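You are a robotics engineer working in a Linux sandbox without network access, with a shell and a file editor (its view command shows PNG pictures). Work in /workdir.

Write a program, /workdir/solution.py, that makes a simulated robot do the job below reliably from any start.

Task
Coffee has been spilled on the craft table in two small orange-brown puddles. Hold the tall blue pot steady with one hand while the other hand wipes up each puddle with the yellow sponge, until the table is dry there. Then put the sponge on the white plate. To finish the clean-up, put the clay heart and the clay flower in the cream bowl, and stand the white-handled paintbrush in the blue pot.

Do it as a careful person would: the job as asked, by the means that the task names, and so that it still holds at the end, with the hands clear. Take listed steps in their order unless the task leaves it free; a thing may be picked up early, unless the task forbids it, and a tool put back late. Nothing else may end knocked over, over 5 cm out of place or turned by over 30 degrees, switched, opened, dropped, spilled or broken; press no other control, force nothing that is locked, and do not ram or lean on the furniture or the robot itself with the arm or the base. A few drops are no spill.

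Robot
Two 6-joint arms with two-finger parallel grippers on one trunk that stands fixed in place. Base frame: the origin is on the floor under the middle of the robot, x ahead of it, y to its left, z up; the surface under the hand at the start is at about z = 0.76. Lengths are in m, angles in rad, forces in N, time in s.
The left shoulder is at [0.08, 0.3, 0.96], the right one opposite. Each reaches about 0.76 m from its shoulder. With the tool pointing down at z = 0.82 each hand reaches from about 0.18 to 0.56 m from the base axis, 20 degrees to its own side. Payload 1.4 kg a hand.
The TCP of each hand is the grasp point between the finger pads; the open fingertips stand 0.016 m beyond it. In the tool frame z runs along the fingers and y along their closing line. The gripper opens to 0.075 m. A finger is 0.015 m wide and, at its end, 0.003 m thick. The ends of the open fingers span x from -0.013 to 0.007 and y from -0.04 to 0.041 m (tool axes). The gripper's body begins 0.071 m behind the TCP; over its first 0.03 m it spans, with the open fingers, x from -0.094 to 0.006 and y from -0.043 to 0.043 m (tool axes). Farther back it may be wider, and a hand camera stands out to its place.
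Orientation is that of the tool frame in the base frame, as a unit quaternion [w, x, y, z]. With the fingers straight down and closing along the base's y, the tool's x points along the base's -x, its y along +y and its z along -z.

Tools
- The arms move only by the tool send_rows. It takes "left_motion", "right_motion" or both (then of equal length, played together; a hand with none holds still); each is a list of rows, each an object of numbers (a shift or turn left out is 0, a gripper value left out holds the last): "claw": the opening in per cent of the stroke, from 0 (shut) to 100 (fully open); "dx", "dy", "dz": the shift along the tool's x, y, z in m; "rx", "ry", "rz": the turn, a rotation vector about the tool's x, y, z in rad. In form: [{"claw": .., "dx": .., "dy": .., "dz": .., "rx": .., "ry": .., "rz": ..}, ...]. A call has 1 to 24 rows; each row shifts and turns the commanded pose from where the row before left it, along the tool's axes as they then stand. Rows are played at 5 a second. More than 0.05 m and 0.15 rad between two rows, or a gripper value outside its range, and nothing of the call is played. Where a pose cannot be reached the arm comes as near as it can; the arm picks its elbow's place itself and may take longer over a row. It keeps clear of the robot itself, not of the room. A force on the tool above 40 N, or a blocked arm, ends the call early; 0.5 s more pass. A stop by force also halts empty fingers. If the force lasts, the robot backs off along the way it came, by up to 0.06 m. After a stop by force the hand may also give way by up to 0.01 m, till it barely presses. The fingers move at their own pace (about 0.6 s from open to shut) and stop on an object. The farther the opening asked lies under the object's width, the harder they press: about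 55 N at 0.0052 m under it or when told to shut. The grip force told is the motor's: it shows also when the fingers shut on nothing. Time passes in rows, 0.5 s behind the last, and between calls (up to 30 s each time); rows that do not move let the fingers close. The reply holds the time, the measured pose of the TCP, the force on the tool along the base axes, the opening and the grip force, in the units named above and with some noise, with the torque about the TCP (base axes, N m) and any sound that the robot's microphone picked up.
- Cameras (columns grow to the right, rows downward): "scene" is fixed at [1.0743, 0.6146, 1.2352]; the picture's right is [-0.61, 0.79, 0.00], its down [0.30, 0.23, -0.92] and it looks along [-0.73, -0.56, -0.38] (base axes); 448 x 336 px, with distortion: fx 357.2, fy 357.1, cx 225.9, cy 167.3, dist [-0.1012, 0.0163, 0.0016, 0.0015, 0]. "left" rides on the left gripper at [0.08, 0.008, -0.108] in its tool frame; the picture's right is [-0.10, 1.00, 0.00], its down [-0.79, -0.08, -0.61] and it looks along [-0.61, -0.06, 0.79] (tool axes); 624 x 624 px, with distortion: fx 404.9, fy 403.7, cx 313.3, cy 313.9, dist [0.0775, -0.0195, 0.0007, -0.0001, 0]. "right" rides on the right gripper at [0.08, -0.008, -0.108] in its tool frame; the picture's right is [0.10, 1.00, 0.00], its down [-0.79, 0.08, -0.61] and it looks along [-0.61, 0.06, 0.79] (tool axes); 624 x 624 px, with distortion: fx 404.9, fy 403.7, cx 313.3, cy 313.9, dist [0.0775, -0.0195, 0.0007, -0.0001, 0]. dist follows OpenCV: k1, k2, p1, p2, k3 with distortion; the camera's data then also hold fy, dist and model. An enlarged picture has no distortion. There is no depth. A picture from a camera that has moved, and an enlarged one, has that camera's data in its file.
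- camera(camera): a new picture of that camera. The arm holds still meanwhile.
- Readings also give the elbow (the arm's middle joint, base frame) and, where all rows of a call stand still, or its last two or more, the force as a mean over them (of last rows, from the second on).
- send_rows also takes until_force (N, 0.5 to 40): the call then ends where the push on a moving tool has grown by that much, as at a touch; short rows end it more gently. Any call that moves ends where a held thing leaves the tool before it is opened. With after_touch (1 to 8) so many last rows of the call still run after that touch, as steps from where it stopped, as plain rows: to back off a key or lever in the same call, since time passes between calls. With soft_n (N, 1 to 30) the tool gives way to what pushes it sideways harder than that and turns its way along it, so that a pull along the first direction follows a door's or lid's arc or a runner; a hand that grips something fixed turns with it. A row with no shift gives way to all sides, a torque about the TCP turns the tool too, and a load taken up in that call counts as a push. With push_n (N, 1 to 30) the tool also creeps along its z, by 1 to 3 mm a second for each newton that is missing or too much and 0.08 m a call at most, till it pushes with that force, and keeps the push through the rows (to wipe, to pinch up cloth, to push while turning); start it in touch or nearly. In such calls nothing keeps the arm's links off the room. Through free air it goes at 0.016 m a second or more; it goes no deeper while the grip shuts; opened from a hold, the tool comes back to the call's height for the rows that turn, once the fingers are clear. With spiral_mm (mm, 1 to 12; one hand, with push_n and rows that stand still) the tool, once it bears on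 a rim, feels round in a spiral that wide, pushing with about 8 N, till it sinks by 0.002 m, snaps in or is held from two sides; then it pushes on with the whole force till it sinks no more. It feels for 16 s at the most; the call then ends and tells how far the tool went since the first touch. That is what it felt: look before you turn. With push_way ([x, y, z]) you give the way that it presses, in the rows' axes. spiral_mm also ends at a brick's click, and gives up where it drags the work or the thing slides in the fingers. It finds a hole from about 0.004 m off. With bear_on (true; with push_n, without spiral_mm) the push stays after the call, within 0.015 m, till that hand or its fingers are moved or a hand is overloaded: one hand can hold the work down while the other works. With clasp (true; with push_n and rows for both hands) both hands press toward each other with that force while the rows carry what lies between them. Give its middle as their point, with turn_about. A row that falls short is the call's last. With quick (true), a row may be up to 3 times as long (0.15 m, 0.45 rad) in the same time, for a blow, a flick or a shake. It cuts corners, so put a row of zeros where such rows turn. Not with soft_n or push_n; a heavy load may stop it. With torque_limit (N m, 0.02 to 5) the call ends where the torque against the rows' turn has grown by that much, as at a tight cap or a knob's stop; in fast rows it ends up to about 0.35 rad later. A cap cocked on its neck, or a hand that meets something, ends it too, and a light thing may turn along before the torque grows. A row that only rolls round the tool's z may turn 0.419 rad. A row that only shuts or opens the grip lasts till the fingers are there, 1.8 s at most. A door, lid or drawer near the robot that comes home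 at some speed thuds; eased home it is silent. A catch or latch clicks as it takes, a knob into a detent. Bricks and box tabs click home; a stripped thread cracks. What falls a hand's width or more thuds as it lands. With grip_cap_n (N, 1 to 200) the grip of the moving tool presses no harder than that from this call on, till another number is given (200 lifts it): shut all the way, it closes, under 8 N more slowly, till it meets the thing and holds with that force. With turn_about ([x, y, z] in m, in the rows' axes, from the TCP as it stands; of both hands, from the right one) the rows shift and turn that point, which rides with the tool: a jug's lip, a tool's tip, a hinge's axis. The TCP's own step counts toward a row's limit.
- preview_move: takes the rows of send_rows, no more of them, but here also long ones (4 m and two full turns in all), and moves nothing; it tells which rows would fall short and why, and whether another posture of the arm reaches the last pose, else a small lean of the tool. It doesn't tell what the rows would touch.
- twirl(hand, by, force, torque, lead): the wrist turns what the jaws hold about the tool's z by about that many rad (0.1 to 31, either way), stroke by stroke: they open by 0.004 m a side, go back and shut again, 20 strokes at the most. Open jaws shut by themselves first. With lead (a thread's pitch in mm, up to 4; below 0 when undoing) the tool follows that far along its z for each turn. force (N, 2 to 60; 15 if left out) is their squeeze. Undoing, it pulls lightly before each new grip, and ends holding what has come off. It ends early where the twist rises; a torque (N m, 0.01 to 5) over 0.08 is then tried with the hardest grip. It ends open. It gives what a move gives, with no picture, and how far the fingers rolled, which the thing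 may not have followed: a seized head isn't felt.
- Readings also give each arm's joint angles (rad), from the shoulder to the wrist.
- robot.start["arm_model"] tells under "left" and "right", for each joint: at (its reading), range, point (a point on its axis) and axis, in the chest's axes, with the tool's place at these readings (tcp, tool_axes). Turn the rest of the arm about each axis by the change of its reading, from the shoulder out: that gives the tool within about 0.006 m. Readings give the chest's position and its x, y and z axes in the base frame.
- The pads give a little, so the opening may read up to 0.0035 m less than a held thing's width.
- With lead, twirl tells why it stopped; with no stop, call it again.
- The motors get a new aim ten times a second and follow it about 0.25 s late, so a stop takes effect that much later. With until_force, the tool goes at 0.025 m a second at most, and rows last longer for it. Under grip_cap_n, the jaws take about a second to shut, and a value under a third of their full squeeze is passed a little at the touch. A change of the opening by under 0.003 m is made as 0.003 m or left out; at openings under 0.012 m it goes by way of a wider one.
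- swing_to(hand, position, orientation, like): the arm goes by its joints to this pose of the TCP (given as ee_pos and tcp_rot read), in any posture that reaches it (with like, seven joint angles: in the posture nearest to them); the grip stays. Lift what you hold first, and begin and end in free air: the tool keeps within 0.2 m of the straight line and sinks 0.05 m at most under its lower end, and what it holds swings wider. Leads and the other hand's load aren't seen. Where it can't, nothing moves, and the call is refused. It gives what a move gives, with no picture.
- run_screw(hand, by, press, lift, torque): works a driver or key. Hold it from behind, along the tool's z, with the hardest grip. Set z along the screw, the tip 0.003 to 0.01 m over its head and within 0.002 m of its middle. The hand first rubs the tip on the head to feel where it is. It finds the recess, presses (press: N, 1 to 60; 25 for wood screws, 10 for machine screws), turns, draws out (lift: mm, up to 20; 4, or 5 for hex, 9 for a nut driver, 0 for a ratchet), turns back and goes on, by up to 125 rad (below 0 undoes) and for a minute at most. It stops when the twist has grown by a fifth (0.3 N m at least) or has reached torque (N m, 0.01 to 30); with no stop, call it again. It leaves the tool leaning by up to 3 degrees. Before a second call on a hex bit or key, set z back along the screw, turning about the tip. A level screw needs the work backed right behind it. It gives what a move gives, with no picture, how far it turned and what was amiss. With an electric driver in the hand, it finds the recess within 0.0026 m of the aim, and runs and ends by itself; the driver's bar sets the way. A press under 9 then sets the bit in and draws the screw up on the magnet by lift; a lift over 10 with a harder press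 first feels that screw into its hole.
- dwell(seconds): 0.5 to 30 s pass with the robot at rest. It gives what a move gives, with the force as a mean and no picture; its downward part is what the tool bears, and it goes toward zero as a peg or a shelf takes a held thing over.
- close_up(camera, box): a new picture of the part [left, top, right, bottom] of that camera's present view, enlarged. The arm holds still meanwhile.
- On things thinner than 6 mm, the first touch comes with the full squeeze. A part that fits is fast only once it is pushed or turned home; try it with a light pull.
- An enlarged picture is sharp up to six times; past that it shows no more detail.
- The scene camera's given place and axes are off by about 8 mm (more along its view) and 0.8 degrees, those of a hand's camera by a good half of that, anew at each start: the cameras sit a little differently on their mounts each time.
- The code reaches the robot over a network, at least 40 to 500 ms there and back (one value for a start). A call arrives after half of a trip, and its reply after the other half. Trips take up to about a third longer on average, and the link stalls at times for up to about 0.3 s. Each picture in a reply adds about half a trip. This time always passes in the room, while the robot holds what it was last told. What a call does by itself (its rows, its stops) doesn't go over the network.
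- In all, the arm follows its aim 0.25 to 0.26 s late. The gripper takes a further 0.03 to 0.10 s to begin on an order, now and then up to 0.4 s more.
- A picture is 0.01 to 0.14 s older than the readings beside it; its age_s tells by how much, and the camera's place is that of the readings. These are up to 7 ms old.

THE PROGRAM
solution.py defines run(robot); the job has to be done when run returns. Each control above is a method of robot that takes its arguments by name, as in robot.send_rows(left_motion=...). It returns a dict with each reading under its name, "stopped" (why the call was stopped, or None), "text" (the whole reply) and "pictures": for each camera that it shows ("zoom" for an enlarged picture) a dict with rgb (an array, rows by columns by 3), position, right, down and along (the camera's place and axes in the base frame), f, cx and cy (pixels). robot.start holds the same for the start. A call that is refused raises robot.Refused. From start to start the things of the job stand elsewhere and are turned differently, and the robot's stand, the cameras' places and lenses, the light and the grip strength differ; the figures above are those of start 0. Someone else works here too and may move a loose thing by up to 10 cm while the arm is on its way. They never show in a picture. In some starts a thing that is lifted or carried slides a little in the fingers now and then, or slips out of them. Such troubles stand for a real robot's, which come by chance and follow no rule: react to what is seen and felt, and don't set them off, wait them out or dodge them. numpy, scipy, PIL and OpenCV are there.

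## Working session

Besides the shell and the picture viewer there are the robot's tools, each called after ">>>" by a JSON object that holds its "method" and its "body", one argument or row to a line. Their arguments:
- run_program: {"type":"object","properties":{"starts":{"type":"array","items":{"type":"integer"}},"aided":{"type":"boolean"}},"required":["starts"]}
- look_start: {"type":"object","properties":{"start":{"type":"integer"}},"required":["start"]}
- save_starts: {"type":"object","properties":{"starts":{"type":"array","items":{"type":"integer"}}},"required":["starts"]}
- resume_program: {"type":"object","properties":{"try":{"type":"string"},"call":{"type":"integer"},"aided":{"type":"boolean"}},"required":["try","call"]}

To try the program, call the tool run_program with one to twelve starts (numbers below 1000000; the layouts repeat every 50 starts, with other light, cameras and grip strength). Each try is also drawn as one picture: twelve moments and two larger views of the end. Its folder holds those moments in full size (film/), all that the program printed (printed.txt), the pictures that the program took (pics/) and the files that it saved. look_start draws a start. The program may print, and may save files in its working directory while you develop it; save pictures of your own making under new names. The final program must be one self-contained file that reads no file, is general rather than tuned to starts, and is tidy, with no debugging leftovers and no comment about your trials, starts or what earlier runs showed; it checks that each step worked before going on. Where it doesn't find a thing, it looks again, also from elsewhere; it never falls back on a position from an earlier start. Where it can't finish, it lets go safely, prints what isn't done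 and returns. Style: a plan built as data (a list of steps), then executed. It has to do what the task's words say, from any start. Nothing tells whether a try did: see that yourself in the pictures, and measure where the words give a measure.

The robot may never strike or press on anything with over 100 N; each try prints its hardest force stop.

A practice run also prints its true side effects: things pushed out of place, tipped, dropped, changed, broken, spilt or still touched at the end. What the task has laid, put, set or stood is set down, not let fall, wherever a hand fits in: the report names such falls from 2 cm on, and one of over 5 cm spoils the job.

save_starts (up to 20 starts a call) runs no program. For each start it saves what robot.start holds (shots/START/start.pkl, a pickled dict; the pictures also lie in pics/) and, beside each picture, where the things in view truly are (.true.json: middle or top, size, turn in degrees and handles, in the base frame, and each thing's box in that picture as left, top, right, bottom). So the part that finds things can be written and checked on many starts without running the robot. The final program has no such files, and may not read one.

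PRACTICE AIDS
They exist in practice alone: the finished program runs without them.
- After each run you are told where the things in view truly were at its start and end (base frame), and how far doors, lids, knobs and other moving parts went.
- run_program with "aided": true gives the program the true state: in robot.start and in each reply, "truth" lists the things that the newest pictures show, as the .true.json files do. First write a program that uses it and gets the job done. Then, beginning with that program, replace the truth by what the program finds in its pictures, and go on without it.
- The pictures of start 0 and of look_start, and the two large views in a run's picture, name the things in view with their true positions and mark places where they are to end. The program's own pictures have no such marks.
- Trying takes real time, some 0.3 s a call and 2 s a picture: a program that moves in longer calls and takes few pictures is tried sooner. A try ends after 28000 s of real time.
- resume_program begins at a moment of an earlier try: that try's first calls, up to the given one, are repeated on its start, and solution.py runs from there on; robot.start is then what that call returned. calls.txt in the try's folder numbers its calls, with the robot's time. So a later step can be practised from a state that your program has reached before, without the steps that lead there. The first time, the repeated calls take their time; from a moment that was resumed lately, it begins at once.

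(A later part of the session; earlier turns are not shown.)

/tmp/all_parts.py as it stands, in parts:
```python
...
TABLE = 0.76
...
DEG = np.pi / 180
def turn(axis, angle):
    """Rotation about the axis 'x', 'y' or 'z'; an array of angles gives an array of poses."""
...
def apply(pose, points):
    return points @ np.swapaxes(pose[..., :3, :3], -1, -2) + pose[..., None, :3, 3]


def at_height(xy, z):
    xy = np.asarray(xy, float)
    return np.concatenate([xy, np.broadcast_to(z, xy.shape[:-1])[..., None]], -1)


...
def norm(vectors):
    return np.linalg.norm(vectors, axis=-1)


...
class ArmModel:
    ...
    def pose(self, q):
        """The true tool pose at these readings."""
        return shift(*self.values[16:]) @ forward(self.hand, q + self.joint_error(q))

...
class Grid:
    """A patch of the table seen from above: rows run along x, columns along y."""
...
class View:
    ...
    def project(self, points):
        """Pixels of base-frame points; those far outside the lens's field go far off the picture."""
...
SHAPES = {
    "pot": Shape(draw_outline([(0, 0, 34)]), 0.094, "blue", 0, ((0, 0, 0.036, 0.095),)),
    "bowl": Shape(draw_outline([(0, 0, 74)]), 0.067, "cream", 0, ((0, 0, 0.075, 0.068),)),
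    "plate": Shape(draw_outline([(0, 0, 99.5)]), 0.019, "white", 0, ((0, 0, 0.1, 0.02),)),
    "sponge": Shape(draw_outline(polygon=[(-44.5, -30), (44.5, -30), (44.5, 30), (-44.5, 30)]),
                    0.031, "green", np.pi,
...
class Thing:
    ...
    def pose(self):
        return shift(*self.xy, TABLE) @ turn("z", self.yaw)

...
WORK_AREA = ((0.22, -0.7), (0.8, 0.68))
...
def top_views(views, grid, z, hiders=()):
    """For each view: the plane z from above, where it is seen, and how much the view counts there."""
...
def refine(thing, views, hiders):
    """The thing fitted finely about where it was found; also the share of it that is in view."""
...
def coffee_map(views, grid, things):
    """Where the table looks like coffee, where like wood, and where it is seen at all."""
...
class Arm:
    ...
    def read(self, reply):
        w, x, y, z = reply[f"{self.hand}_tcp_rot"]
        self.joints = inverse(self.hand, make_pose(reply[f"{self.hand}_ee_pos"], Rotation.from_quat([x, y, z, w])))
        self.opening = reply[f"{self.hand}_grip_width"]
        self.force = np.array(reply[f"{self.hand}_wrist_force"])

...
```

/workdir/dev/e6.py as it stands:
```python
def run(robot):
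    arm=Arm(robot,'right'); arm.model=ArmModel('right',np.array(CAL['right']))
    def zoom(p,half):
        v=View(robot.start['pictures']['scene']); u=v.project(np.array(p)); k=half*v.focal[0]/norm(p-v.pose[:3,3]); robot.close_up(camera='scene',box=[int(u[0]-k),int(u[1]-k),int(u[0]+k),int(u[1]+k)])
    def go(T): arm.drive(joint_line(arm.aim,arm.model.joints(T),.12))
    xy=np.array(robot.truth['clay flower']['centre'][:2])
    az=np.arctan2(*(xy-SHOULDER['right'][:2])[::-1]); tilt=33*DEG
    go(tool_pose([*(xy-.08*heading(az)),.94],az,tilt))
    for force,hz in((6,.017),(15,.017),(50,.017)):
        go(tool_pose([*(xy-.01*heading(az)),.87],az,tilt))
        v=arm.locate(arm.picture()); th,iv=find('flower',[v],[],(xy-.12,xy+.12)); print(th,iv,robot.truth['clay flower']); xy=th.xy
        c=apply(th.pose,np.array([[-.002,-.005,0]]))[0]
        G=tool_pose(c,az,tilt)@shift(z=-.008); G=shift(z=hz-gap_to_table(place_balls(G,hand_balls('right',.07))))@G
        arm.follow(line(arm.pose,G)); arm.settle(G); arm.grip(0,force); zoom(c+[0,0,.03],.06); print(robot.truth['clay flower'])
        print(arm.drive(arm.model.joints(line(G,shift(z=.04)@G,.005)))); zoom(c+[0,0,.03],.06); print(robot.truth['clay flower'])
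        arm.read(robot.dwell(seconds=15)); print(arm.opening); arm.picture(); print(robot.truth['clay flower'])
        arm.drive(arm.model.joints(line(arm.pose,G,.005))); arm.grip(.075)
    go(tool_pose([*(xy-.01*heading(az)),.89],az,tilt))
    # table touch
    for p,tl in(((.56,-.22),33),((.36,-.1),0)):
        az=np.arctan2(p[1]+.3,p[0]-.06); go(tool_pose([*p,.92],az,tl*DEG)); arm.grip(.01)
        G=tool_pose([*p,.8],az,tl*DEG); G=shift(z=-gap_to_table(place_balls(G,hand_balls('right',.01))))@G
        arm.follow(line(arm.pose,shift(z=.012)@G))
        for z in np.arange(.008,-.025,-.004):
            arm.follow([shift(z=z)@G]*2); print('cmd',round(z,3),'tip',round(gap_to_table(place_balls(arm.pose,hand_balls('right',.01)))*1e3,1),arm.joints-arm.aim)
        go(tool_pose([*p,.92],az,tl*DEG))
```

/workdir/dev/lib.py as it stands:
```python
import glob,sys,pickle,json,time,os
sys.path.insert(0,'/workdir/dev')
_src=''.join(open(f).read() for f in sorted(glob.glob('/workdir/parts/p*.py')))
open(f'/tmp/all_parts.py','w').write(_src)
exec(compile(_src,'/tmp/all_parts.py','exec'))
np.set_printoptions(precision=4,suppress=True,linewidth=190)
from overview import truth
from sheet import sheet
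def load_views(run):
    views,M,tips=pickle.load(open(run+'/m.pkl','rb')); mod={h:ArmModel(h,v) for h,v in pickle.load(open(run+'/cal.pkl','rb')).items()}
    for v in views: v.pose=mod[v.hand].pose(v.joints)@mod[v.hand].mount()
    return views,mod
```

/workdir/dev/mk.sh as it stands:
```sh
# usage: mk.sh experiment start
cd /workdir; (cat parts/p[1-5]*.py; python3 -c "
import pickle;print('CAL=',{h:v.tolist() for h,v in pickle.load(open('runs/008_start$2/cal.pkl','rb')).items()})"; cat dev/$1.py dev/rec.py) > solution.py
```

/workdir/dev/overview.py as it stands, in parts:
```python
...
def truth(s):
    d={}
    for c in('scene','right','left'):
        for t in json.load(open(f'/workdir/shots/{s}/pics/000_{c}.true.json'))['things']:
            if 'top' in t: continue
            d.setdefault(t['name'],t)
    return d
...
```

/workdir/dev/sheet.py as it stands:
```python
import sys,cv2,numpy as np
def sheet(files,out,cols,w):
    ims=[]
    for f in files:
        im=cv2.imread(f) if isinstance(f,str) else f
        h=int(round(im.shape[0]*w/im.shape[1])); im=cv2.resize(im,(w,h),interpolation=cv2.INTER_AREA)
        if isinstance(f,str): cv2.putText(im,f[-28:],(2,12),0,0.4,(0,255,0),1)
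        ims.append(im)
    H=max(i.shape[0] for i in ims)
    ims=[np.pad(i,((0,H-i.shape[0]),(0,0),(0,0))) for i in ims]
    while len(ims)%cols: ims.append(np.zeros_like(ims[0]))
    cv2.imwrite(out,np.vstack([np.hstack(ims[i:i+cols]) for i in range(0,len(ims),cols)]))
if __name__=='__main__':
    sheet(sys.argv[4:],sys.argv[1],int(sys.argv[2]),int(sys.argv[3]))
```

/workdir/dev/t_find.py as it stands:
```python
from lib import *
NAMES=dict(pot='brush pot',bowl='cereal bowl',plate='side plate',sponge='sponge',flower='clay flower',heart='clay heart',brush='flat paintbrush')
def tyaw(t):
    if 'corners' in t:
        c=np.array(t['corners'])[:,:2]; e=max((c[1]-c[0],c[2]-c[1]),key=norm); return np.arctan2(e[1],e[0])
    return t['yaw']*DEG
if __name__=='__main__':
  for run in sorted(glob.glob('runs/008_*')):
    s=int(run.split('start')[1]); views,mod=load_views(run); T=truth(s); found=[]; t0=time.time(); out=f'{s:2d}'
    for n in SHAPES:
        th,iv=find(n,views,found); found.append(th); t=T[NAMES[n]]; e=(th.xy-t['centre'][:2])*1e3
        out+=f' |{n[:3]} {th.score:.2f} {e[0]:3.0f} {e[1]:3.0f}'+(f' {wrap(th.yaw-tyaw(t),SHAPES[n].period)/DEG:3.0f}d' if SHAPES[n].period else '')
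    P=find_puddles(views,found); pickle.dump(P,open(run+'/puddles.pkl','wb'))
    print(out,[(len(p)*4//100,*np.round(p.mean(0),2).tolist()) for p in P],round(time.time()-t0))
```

View /workdir/runs/009_start0/film/01_16s.png

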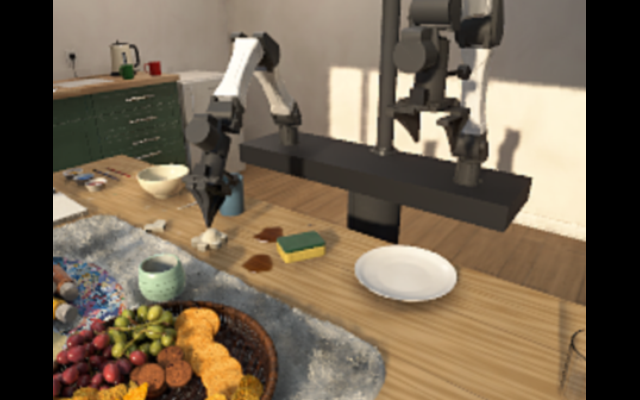

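```bash
cd /workdir && cat > /tmp/t.py <<'E'
import sys; sys.path.insert(0,'dev')
from t_find import *
for s in (0,3,4,6,8,13,16,22,26,28,34,38):
    T=truth(s); P=pickle.load(open(f'runs/008_start{s}/puddles.pkl','rb'))
    print(s,' '.join(f"{n[:3]}({T[NAMES[n]]['centre'][0]:.2f},{T[NAMES[n]]['centre'][1]:.2f}"+(f",{tyaw(T[NAMES[n]])/DEG:.0f})" if SHAPES[n].period else ')') for n in SHAPES),[np.round(p.mean(0),2).tolist() for p in P])
E
python3 /tmp/t.py
python3 - <<'E'
s=open('/workdir/dev/e6.py').read()
s=s[:s.index("    # table touch")]
open('/workdir/dev/e6.py','w').write(s)
E
sh dev/mk.sh e6 4
```

```text
0 pot(0.40,-0.21) bow(0.44,-0.46) pla(0.42,0.31) spo(0.46,0.08,151) flo(0.56,-0.12,-118) hea(0.59,-0.28,180) bru(0.40,-0.33,177) [[0.44, -0.03], [0.55, 0.04]]
3 pot(0.56,-0.13) bow(0.39,-0.38) pla(0.41,0.34) spo(0.46,0.15,57) flo(0.56,-0.02,88) hea(0.59,-0.23,180) bru(0.41,-0.18,-156) [[0.44, 0.02], [0.26, -0.64], [0.55, 0.09]]
4 pot(0.47,-0.16) bow(0.49,-0.37) pla(0.47,0.31) spo(0.48,0.13,176) flo(0.63,-0.13,180) hea(0.64,-0.23,180) bru(0.56,-0.12,88) [[0.49, 0.02], [0.6, 0.09]]
6 pot(0.46,-0.20) bow(0.54,-0.50) pla(0.55,0.28) spo(0.55,0.09,0) flo(0.66,-0.12,168) hea(0.69,-0.28,180) bru(0.58,-0.36,176) [[0.54, -0.03], [0.65, 0.04]]
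8 pot(0.52,-0.11) bow(0.56,-0.38) pla(0.58,0.42) spo(0.55,0.14,0) flo(0.67,-0.07,-114) hea(0.68,-0.21,-38) bru(0.47,-0.22,27) [[0.54, 0.02], [0.65, 0.09]]
13 pot(0.54,-0.14) bow(0.52,-0.34) pla(0.48,0.43) spo(0.55,0.13,7) flo(0.68,-0.02,-74) hea(0.69,-0.23,180) bru(0.54,-0.22,-180) [[0.54, 0.02], [0.65, 0.1]]
16 pot(0.59,-0.10) bow(0.63,-0.41) pla(0.61,0.37) spo(0.55,0.16,113) flo(0.68,-0.13,180) hea(0.63,-0.27,-139) bru(0.45,-0.20,-87) [[0.54, 0.02], [0.65, 0.09]]
22 pot(0.55,-0.17) bow(0.62,-0.41) pla(0.50,0.31) spo(0.55,0.08,20) flo(0.68,-0.14,-139) hea(0.69,-0.28,180) bru(0.47,-0.29,-97) [[0.54, -0.03], [0.65, 0.04]]
26 pot(0.48,-0.29) bow(0.50,-0.43) pla(0.51,0.38) spo(0.44,0.14,5) flo(0.58,-0.13,180) hea(0.57,-0.23,93) bru(0.51,-0.10,-93) [[0.44, 0.02], [0.55, 0.09]]
28 pot(0.53,-0.18) bow(0.57,-0.45) pla(0.55,0.36) spo(0.51,0.09,170) flo(0.63,-0.18,180) hea(0.60,-0.32,-152) bru(0.40,-0.29,70) [[0.49, -0.03], [0.6, 0.04]]
34 pot(0.43,-0.15) bow(0.45,-0.28) pla(0.47,0.41) spo(0.46,0.16,68) flo(0.55,-0.12,-7) hea(0.59,-0.23,180) bru(0.34,-0.20,88) [[0.44, 0.02], [0.55, 0.09]]
38 pot(0.56,-0.09) bow(0.59,-0.42) pla(0.55,0.41) spo(0.53,0.14,27) flo(0.66,-0.13,-13) hea(0.69,-0.23,180) bru(0.60,-0.30,1) [[0.54, 0.02], [0.65, 0.09]]
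```

```bash
cd /workdir && sh dev/mk.sh e6 26 && tail -45 solution.py | head -22
```

```text
CAL= {'left': [0.00023364739094405889, -0.002117058348547525, -0.00015868920617797289, 0.003721457205827214, 0.007801857691483472, 0.044339016609652615, 0.017135310284938754, 0.01232077055737907, 0.008863609434772888, 0.009764570001369679, 0.00047159309611534574, 0.0005714166236500786, 0.0013885318549875655, -0.0013371341491819906, 0.0026244185766111463, 0.004789116058963831, 0.0015734314307008234, -0.000849557582285804, 0.0062186581991539565], 'right': [-0.00030249643043328697, 7.98678176677106e-05, 0.0014159279357117084, 0.08261453127483552, -0.017183258478763043, -0.03258258406443543, 0.021780115625598895, 0.014956935036565087, 0.011388231574479813, 0.009390751979618065, -0.0011829291729364732, -0.0005485393265344801, -0.0045424759578528056, -0.002674093965006831, 0.0051768173495689036, 0.002537791546550683, 0.02120003256357729, -0.0024149896256326266, 0.00292575242458801]}
def run(robot):
    arm=Arm(robot,'right'); arm.model=ArmModel('right',np.array(CAL['right']))
    def zoom(p,half):
        v=View(robot.start['pictures']['scene']); u=v.project(np.array(p)); k=half*v.focal[0]/norm(p-v.pose[:3,3]); robot.close_up(camera='scene',box=[int(u[0]-k),int(u[1]-k),int(u[0]+k),int(u[1]+k)])
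    def go(T): arm.drive(joint_line(arm.aim,arm.model.joints(T),.12))
    xy=np.array(robot.truth['clay flower']['centre'][:2])
    az=np.arctan2(*(xy-SHOULDER['right'][:2])[::-1]); tilt=33*DEG
    go(tool_pose([*(xy-.08*heading(az)),.94],az,tilt))
    for force,hz in((6,.017),(15,.017),(50,.017)):
        go(tool_pose([*(xy-.01*heading(az)),.87],az,tilt))
        v=arm.locate(arm.picture()); th,iv=find('flower',[v],[],(xy-.12,xy+.12)); print(th,iv,robot.truth['clay flower']); xy=th.xy
        c=apply(th.pose,np.array([[-.002,-.005,0]]))[0]
        G=tool_pose(c,az,tilt)@shift(z=-.008); G=shift(z=hz-gap_to_table(place_balls(G,hand_balls('right',.07))))@G
        arm.follow(line(arm.pose,G)); arm.settle(G); arm.grip(0,force); zoom(c+[0,0,.03],.06); print(robot.truth['clay flower'])
        print(arm.drive(arm.model.joints(line(G,shift(z=.04)@G,.005)))); zoom(c+[0,0,.03],.06); print(robot.truth['clay flower'])
        arm.read(robot.dwell(seconds=15)); print(arm.opening); arm.picture(); print(robot.truth['clay flower'])
        arm.drive(arm.model.joints(line(arm.pose,G,.005))); arm.grip(.075)
    go(tool_pose([*(xy-.01*heading(az)),.89],az,tilt))


# ---- dev wrapper
```

>>> {"method": "run_program", "body": {
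  "starts": [26],
  "aided": true
}}

```text
start 26: the program ran to its end; ended at 103 s after 40 calls; force stops 0; side effects: none; picture: runs/010_start26/film.png
truly, at the start (base frame, m): brush pot middle [0.481, -0.293, 0.808], turned 32.0 degrees; sponge middle [0.436, 0.142, 0.776]; side plate middle [0.507, 0.379, 0.77], turned -81.0 degrees; clay heart middle [0.572, -0.231, 0.766], turned 93.0 degrees; cereal bowl middle [0.498, -0.433, 0.794], turned 89.0 degrees; clay flower middle [0.581, -0.13, 0.777], turned 180.0 degrees; flat paintbrush middle [0.512, -0.1, 0.764], turned -93.0 degrees; brush pot top [0.481, -0.293, 0.764], turned 32.0 degrees; fine paintbrush middle [0.43, -0.733, 0.764], turned -89.0 degrees; red paint dish middle [0.55, -0.63, 0.773], turned 180.0 degrees; wide paintbrush middle [0.47, -0.733, 0.764], turned -89.0 degrees
truly, at the end (base frame, m): brush pot middle [0.481, -0.293, 0.808], turned 32.0 degrees; sponge middle [0.436, 0.142, 0.776]; side plate middle [0.507, 0.379, 0.77], turned -81.0 degrees; clay heart middle [0.572, -0.231, 0.766], turned 93.0 degrees; cereal bowl middle [0.498, -0.433, 0.794], turned 89.0 degrees; clay flower middle [0.58, -0.135, 0.777], turned -177.0 degrees; flat paintbrush middle [0.512, -0.1, 0.764], turned -93.0 degrees; brush pot top [0.481, -0.293, 0.764], turned 32.0 degrees; water pot middle [0.743, 0.034, 0.8], turned 180.0 degrees; raw sienna paint bottle middle [0.865, -0.128, 0.789], turned -4.0 degrees; silver bottle flip lid middle [0.871, -0.23, 0.872], turned to -0.0 degrees (shut 0.0, open 150.0); paint cap middle [0.871, -0.231, 0.861], turned 180.0 degrees; paint cap middle [0.869, -0.086, 0.789], turned -4.0 degrees; raw sienna bottle flip lid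 middle [0.87, -0.075, 0.789], turned to 0.0 degrees (shut 0.0, open 150.0); silver paint bottle middle [0.871, -0.231, 0.819], turned 180.0 degrees; paint cap middle [0.897, -0.113, 0.802], turned -37.0 degrees
truly, parts that move: right table drawer slides from 0 (shut) to 330 (open) mm: 0 at the start, 0 to 0 on the way, 0 at the end; silver bottle flip lid turns from 0 (shut) to 150 (open) degrees: -0 at the start, -0 to -0 on the way, -0 at the end; raw sienna bottle flip lid turns from 0 (shut) to 150 (open) degrees: 0 at the start, 0 to 0 on the way, 0 at the end
 0.0746 0.1   
  #20 47.4 r n=2 [0.5814, -0.1208, 0.8076] F [-2.6, -0.2, 2.4] w 0.0431 13.9 {'grip_cap_n': 15}  
{'name': 'clay flower', 'centre': [0.584, -0.133, 0.777], 'size': [0.073, 0.082, 0.035], 'yaw': -179.0, 'tilt': 0, 'foot_top_z': [0.76, 0.795]}
  #22 50.4 r n=9 [0.5815, -0.12, 0.8239] F [-2.4, 0.0, 2.1] w 0.0146 0.6  stopped in row 4 (right hand): the held thing left the tool; the commanded pose is now the measured one 
stopped in row 4 (right hand): the held thing left the tool; the commanded pose is now the measured one
{'name': 'clay flower', 'centre': [0.584, -0.133, 0.777], 'size': [0.073, 0.082, 0.035], 'yaw': -179.0, 'tilt': 0, 'foot_top_z': [0.76, 0.795]}
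0.0
{'name': 'clay flower', 'centre': [0.584, -0.133, 0.777], 'size': [0.073, 0.082, 0.035], 'yaw': -179.0, 'tilt': 0, 'foot_top_z': [0.76, 0.795]}
  #26 68.5 r n=4 [0.5821, -0.1185, 0.8242] F [-3.7, -1.4, 5.7] w 0.0 0.0   
  #27 70.0 r n=2 [0.58, -0.1198, 0.8129] F [-0.3, -0.3, 0.8] w 0.075 0.1 {'grip_cap_n': 200}  
  #28 71.6 r n=4 [0.5696, -0.1268, 0.8741] F [0.0, -0.2, -2.2] w 0.075 0.1   
Thing(name='flower', xy=array([ 0.5818, -0.1364]), yaw=np.float64(3.189328520613313), score=np.float64(0.6675797854752303)) 0.9939804 {'name': 'clay flower', 'centre': [0.584, -0.133, 0.777], 'size': [0.073, 0.082, 0.035], 'yaw': -179.0, 'tilt': 0, 'foot_top_z': [0.76, 0.795]}
  #30 74.2 r n=5 [0.5816, -0.1217, 0.8148] F [-1.4, -0.1, 2.2] w 0.075 0.1   
  #31 75.4 r n=2 [0.581, -0.1228, 0.8088] F [0.2, 0.7, 1.7] w 0.075 0.0   
  #32 77.4 r n=2 [0.5916, -0.1173, 0.8241] F [-0.6, -0.9, -0.4] w 0.0 42.2 {'grip_cap_n': 50} stopped in row 1 (right hand): the held thing left the tool; the commanded pose is now the measured one 
{'name': 'clay flower', 'centre': [0.581, -0.135, 0.777], 'size': [0.073, 0.082, 0.035], 'yaw': -177.0, 'tilt': 0, 'foot_top_z': [0.76, 0.795]}
  #34 80.4 r n=9 [0.5861, -0.1187, 0.8573] F [-0.2, -0.1, -1.9] w 0.0 42.4   
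None
{'name': 'clay flower', 'centre': [0.58, -0.135, 0.777], 'size': [0.073, 0.082, 0.035], 'yaw': -177.0, 'tilt': 0, 'foot_top_z': [0.76, 0.795]}
0.0
{'name': 'clay flower', 'centre': [0.58, -0.135, 0.777], 'size': [0.073, 0.082, 0.035], 'yaw': -177.0, 'tilt': 0, 'foot_top_z': [0.76, 0.795]}
  #38 99.9 r n=11 [0.5936, -0.1155, 0.8377] F [-0.5, 0.2, 1.3] w 0.0 42.5   
  #39 101.5 r n=2 [0.5922, -0.1158, 0.8364] F [-1.4, 0.0, 1.4] w 0.0749 0.1 {'grip_cap_n': 200}  
  #40 103.0 r n=4 [0.5755, -0.1255, 0.9144] F [-3.8, -0.4, -2.7] w 0.0749 0.2   
cpu 1.540436404
```

```bash
cd /workdir && head -24 runs/010_start26/printed.txt | cut -c1-200; python3 dev/sheet.py /tmp/a.png 3 480 $(ls runs/010_start26/pics/*zoom.png)
```

```text
  #1 4.9 r n=21 [0.504, -0.1484, 0.9563] F [-4.3, -2.9, -1.1] w 0.075 0.1   
  #2 7.0 r n=7 [0.5693, -0.1263, 0.8867] F [-6.7, -3.8, -1.2] w 0.075 0.1   
Thing(name='flower', xy=array([ 0.5762, -0.1312]), yaw=np.float64(3.170361706657939), score=np.float64(0.7074016595883473)) 0.9762028 {'name': 'clay flower', 'centre': [0.581, -0.13, 0.777], 'size': [
  #4 9.7 r n=6 [0.5782, -0.1186, 0.8154] F [-1.7, -0.4, 1.2] w 0.075 0.0   
  #5 10.8 r n=2 [0.5752, -0.118, 0.8091] F [1.4, 0.1, 1.3] w 0.075 0.1   
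  #6 14.4 r n=2 [0.5757, -0.1174, 0.813] F [-2.0, -0.4, 4.5] w 0.0329 4.9 {'grip_cap_n': 6}  
{'name': 'clay flower', 'centre': [0.584, -0.131, 0.777], 'size': [0.073, 0.082, 0.035], 'yaw': -178.0, 'tilt': 0, 'foot_top_z': [0.76, 0.795]}
  #8 16.7 r n=8 [0.5717, -0.1195, 0.8192] F [-4.9, -2.1, 6.8] w 0.0166 9.3  stopped in row 4 (right hand): the held thing left the tool; the commanded pose is now the measured one 
stopped in row 4 (right hand): the held thing left the tool; the commanded pose is now the measured one
{'name': 'clay flower', 'centre': [0.584, -0.13, 0.777], 'size': [0.073, 0.082, 0.035], 'yaw': -179.0, 'tilt': 0, 'foot_top_z': [0.76, 0.795]}
0.0
{'name': 'clay flower', 'centre': [0.584, -0.13, 0.777], 'size': [0.073, 0.082, 0.035], 'yaw': -179.0, 'tilt': 0, 'foot_top_z': [0.76, 0.795]}
  #12 34.6 r n=3 [0.5715, -0.1193, 0.8199] F [-6.3, -3.2, 6.2] w 0.0 0.1   
  #13 36.2 r n=2 [0.5757, -0.1167, 0.815] F [-0.8, 0.3, 1.6] w 0.0746 0.0 {'grip_cap_n': 200}  
  #14 37.8 r n=4 [0.5642, -0.1244, 0.8751] F [-3.0, 0.2, -2.7] w 0.0746 0.0   
Thing(name='flower', xy=array([ 0.5818, -0.1344]), yaw=np.float64(3.189328520613313), score=np.float64(0.6670165262950833)) 0.99999 {'name': 'clay flower', 'centre': [0.584, -0.13, 0.777], 'size': [0.
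  #16 40.3 r n=5 [0.5823, -0.1184, 0.817] F [-5.6, -1.8, 2.1] w 0.0746 0.1   
  #17 41.6 r n=2 [0.5796, -0.1227, 0.8054] F [-3.5, -1.3, 1.1] w 0.0746 0.1   
  #18 42.8 r n=2 [0.5793, -0.1224, 0.8061] F [-2.8, 0.1, 1.7] w 0.0746 0.1   
  #19 44.0 r n=2 [0.5815, -0.1224, 0.8076] F [-4.3, -1.4, 1.3] w 0.0746 0.1   
  #20 47.4 r n=2 [0.5814, -0.1208, 0.8076] F [-2.6, -0.2, 2.4] w 0.0431 13.9 {'grip_cap_n': 15}  
{'name': 'clay flower', 'centre': [0.584, -0.133, 0.777], 'size': [0.073, 0.082, 0.035], 'yaw': -179.0, 'tilt': 0, 'foot_top_z': [0.76, 0.795]}
  #22 50.4 r n=9 [0.5815, -0.12, 0.8239] F [-2.4, 0.0, 2.1] w 0.0146 0.6  stopped in row 4 (right hand): the held thing left the tool; the commanded pose is now the measured one 
stopped in row 4 (right hand): the held thing left the tool; the commanded pose is now the measured one
```

View /tmp/a.png

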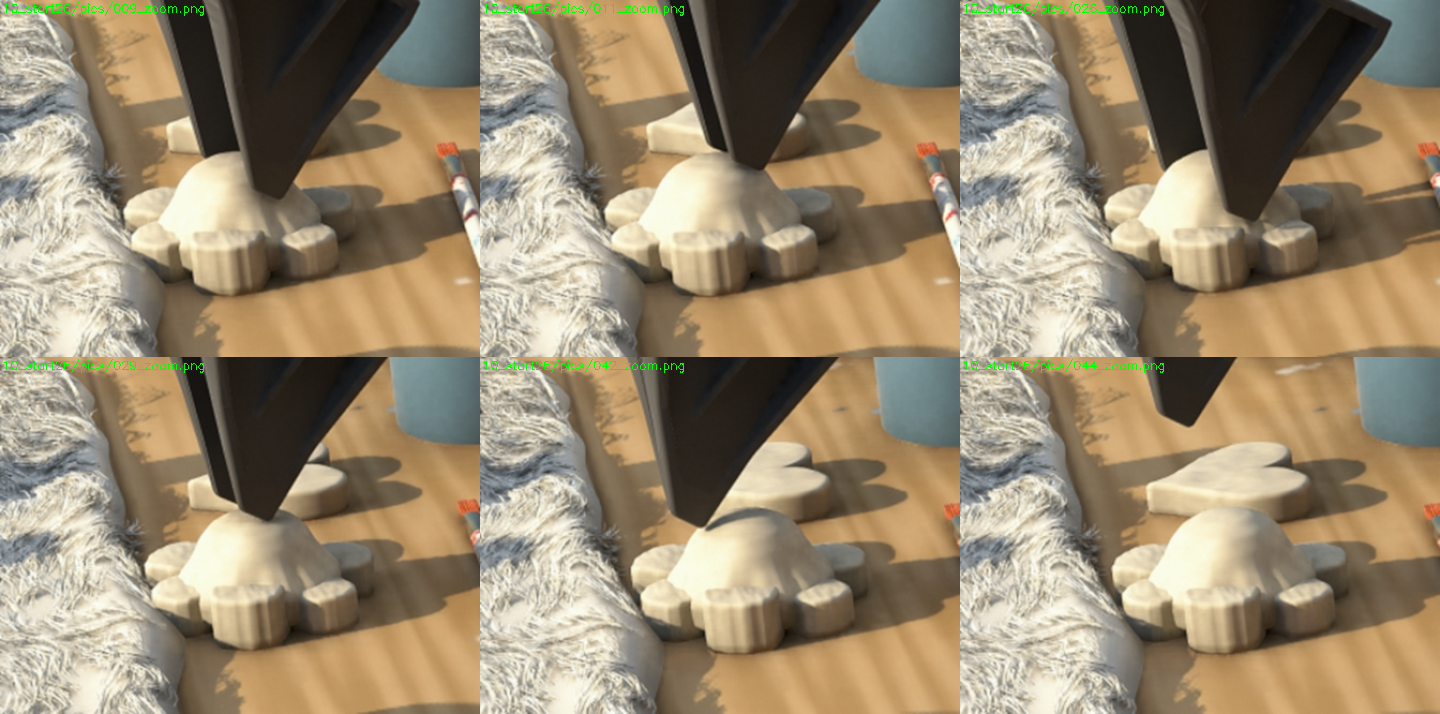

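```bash
cd /workdir && cat > /tmp/t.py <<'E'
import sys; sys.path.insert(0,'dev')
from t_find import *
import matplotlib; matplotlib.use('Agg')
E
python3 /tmp/t.py; cat > /tmp/t.py <<'E'
import sys; sys.path.insert(0,'dev')
from t_find import *
ims=[]
for s in (0,3,26,34):
    views,mod=load_views(f'runs/008_start{s}'); T=truth(s)
    for n in('flower','heart'):
        t=T[NAMES[n]]; th,_=refine(Thing(n,np.array(t['centre'][:2]),tyaw(t)),views,[]); th,_=refine(th,views,[])
        g=Grid((-.055,-.055),(.055,.055),.00025); pts=apply(th.pose,at_height(g.xy.reshape(-1,2),SHAPES[n].level)).reshape(g.shape+(3,))
        def ok(v):
            u=v.project(pts[::40,::40]).astype(np.float32); return cv2.remap(v.free,u,None,cv2.INTER_NEAREST).mean()
        v=min([v for v in views if ok(v)>.9],key=lambda v:norm(v.pose[:2,3]-th.xy))
        im=cv2.remap(v.rgb,v.project(pts).astype(np.float32),None,cv2.INTER_CUBIC)[...,::-1].copy()
        for p in SHAPES[n].outline: cv2.circle(im,tuple(((p-g.low)/g.step)[::-1].round().astype(int).tolist()),1,(255,0,0),-1)
        ims.append(im)
cv2.imwrite('/tmp/a.png',np.vstack([np.hstack(ims[::2]),np.hstack(ims[1::2])]))
E
python3 /tmp/t.py
```

```text
Traceback (most recent call last):
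  File "/tmp/t.py", line 3, in <module>
    import matplotlib; matplotlib.use('Agg')
    ^^^^^^^^^^^^^^^^^
ModuleNotFoundError: No module named 'matplotlib'
```

View /tmp/a.png

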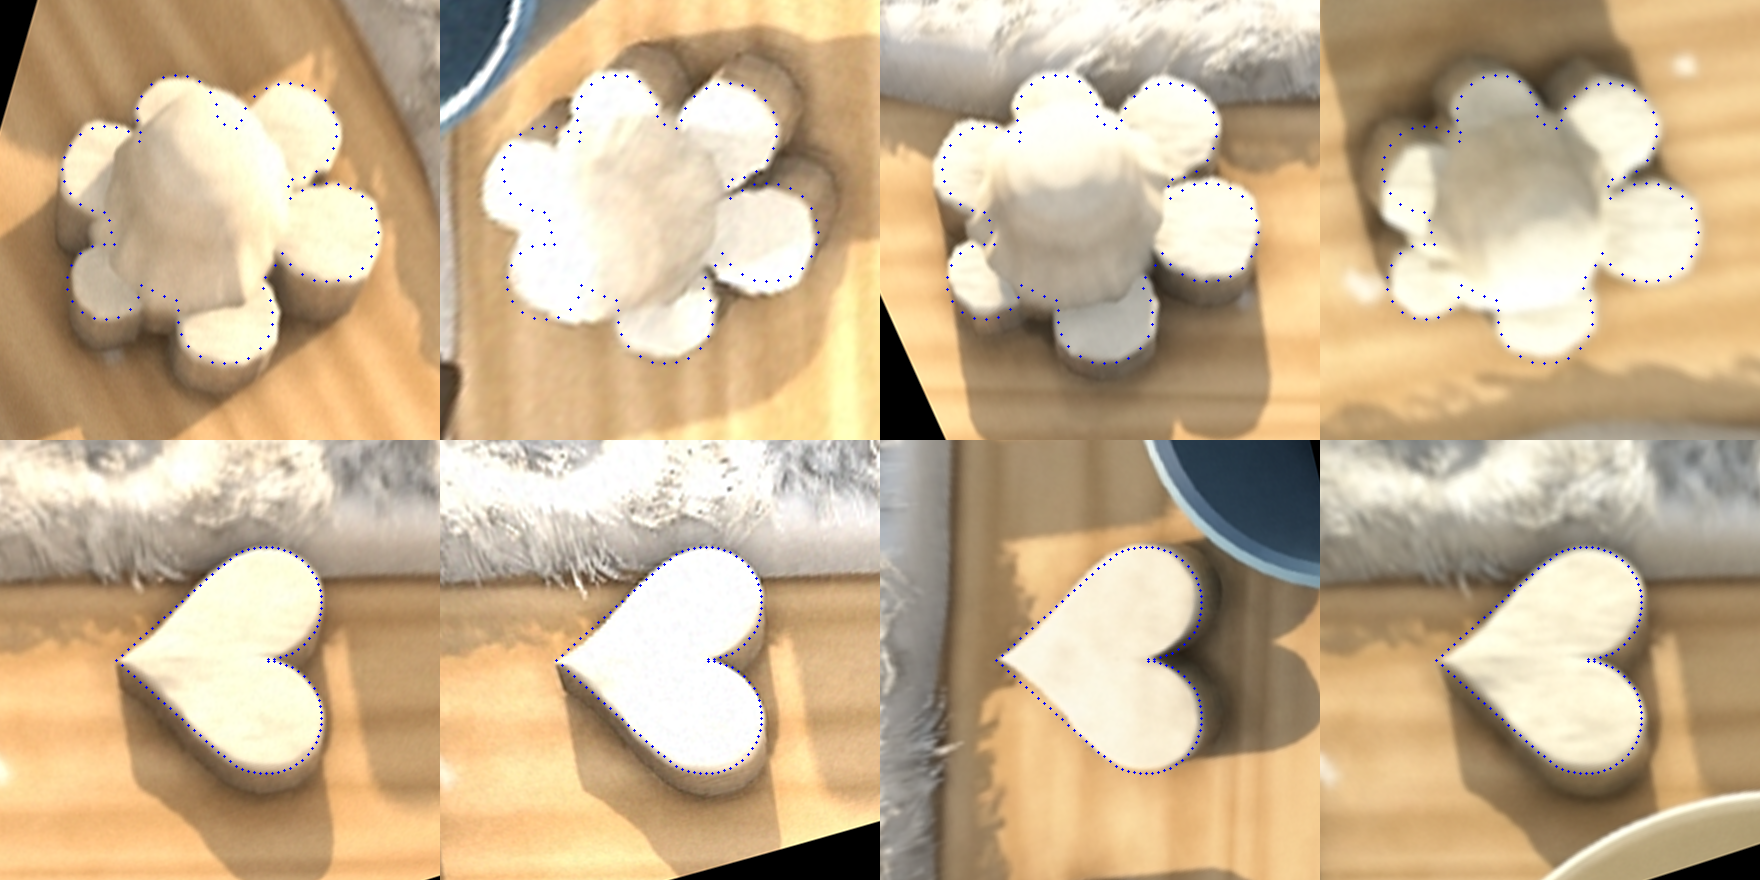

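```bash
cd /workdir && cat > /tmp/t.py <<'E'
import sys; sys.path.insert(0,'dev')
from t_find import *
for n in('flower','heart'):
    o=SHAPES[n].outline; o=np.vstack([o+(np.roll(o,1,0)-o)*k/8 for k in range(8)])
    s=np.arange(-.04,.0401,.001); print(n,'    '+''.join('|' if i%10==0 else ' ' for i in range(81)))
    for ang in range(0,180,5):
        al,ac=(o@turn('z',ang*DEG)[:2,:2]).T
        st=abs(ac-s[:,None])<.006
        A=np.where(st,al,-1);B=np.where(st,al,1); a=A.max(1);b=B.min(1); m=np.arctan2(ac[A.argmax(1)]-ac[B.argmin(1)],a-b)
        e=np.maximum(abs(m+np.arctan(np.gradient(a,s))),abs(m+np.arctan(np.gradient(b,s))))/DEG
        w=(a-b)*1e3
        print(f'{ang:8d}  ',''.join('#' if w_>69 else ('+' if w_>65 else '.') if e_>25 else 'W' if w_>65 else str(int(w_//10)) for w_,e_ in zip(w,e)))
E
python3 /tmp/t.py
```

```text
flower     |         |         |         |         |         |         |         |         |
       0   ..44444444444............+++###############+W++#####+++++...4444444.........222..
       5   ...444444444444........++#####################+W++++++....455555555444...........
      10   ....44444444444444....++########################++......55555555555555544........
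      15   ......4444444444......++#########################++...4555555555555555555........
      20   .........444444.....++++++######################++......5555555555555555554......
      25   11..........4....+++++WWWWWW##################++...........555555555555555.......
      30   1111...........+++W+W##########W##########++++.6...++++......55555555555.4.......
      35   1111111.......+++W################WW+++++++....++++++WW+++++....55555544.........
      40   1111111.......+W+##################WW++.....++++W+WWW###WW+++++...5444...........
      45   111111.........+++WW##############W++++.++++++WW#############+++++...........2...
      50   1111.........4....++++WWW###WWWWWW+++++#########################+++........2222..
      55   .11........455555....++++WWWWWWW++++############################W+++.....222222..
      60   ..........555555555......+++++++.#############################W+++.........222...
      65   .........5555555555555.........##########################+W+++++....4........2...
      70   ........55555555555555555...+##############################+......444444.........
      75   ........55555555555555555...+################################+..444444444........
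      80   ...........555555555555.++##################################......55555544.......
      85   ..............5555555.+###################################+++++.....5555444......
      90   ......222........5.+###################################+WWWWWW+++++....44........
      95   .......2222......+###################################W#########WWW++++...........
     100   ......22222222..+################################+W################W+++..........
     105   ......22222.......##############################++WW##############WW+++..........
     110   .......22...........+##############################++WWWW#####WWWW++++...........
     115   ...............5555555.###############################++WWWWWW+++++......4.......
     120   .............555555555555.+##############################+WWW+++......4444444....
     125   ...........55555555555555555.+##############################........4444444444...
     130   .........55555555555555555555...##############################+...44444444444....
     135   ............55555555555555.....++++###########################....4444444444.....
     140   ..............555555555....++++++++++#######################.6.......4444444.....
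     145   ......2.........5555...++++###########++#################.6666666.......44.......
     150   ......222...........+++##################++###########+.666666666666............2
     155   .....22222........++#######################+W++###++.66666666666666666.........22
     160   ....22222222.....+++########################++......66666666666666666..........22
     165   ..222222222......+++#######################+++....5....666666666666.6............
     170   ..2222222..........++#####################+W++++++......6.666666.........444.....
     175   ...222.........444...+++##############++W+#######++++.......66.........4444444...
heart     |         |         |         |         |         |         |         |         |
       0   .......................................5555555555555555555555555.................
       5   .........................................555555555555555555555...................
      10   ...........................................5555555555555555555...................
      15   ........................................55...555555555555555.....................
      20   ..................................44555555555555555555555........................
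      25   .................................4445555555555555555555...........22.............
      30   ...............................444445555555555555555............22222............
      35   ..............................44444445555555555555.............2222222...........
      40   ............................44444444444444445554.............222222222...........
      45   .............................555555555444444444444..........2222222222...........
      50   ............................55555555555555544444..........222222222222...........
      55   .......................5.5555555555555555554444............22222222222...........
      60   ......................55555555555555555555544...............33222222222..........
      65   ........................555555555555.5555554..................3.222..............
      70   ..........................555555555555.........................3.................
      75   ............................555555555555.........................................
      80   ...............................555555555.........................................
      85   .................................55555.....4.....................................
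      90   ...................................5....4....5...................................
      95   .....................................4.....55555.................................
     100   .........................................555555555...............................
     105   .........................................555555555555............................
     110   .................3.........................555555555555..........................
     115   ..............222.3..................4555555.555555555555........................
     120   ..........22222222233...............4455555555.555555555555......................
     125   ...........22222222222............4444555555555555555555.5.......................
     130   ...........222222222222..........44444555555555555555............................
     135   ...........2222222222..........444444444444555555555.............................
     140   ...........222222222.............45554444444444444444............................
     145   ...........2222222.............55555555555554444444..............................
     150   ............22222............555555555555555544444...............................
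     155   .............22...........5555555555555555555444.................................
     160   ........................55555555555555555555544..................................
     165   .....................555555555555555...55........................................
     170   ...................5555555555555555555...........................................
     175   ...................555555555555555555555.........................................
```

```bash
cd /workdir
cat > /tmp/t.py <<'E'
import sys; sys.path.insert(0,'dev')
from t_find import *
ims=[]
for s in (0,3,16,26):
    views,mod=load_views(f'runs/008_start{s}')
    g=Grid(*WORK_AREA,.002); tot=np.zeros(g.shape+(4,))
    for flat,seen,w in top_views(views,g,TABLE): tot+=np.dstack([flat,seen])*w[...,None]
    im=(tot[...,:3]/np.maximum(tot[...,3:],1e-6)).astype(np.uint8)[...,::-1]
    c,wd,se=coffee_map(views,g,[])
    ims.append(np.hstack([im,(np.dstack([se*80,wd*160,c*255])).astype(np.uint8)])[::-1,::-1])
cv2.imwrite('/tmp/a.png',np.vstack(ims))
N=set()
for f in glob.glob('shots/*/pics/*.true.json'):
    d=json.load(open(f)); d=d if isinstance(d,list) else d.get('things',d)
    for t in d: N.add(t['name'])
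print(N)
E
python3 /tmp/t.py
```

```text
{'clay flower', 'wide paintbrush', 'red paint dish', 'fine paintbrush', 'side plate', 'cereal bowl', 'brush pot', 'flat paintbrush', 'clay heart', 'left table drawer', 'sponge'}
```

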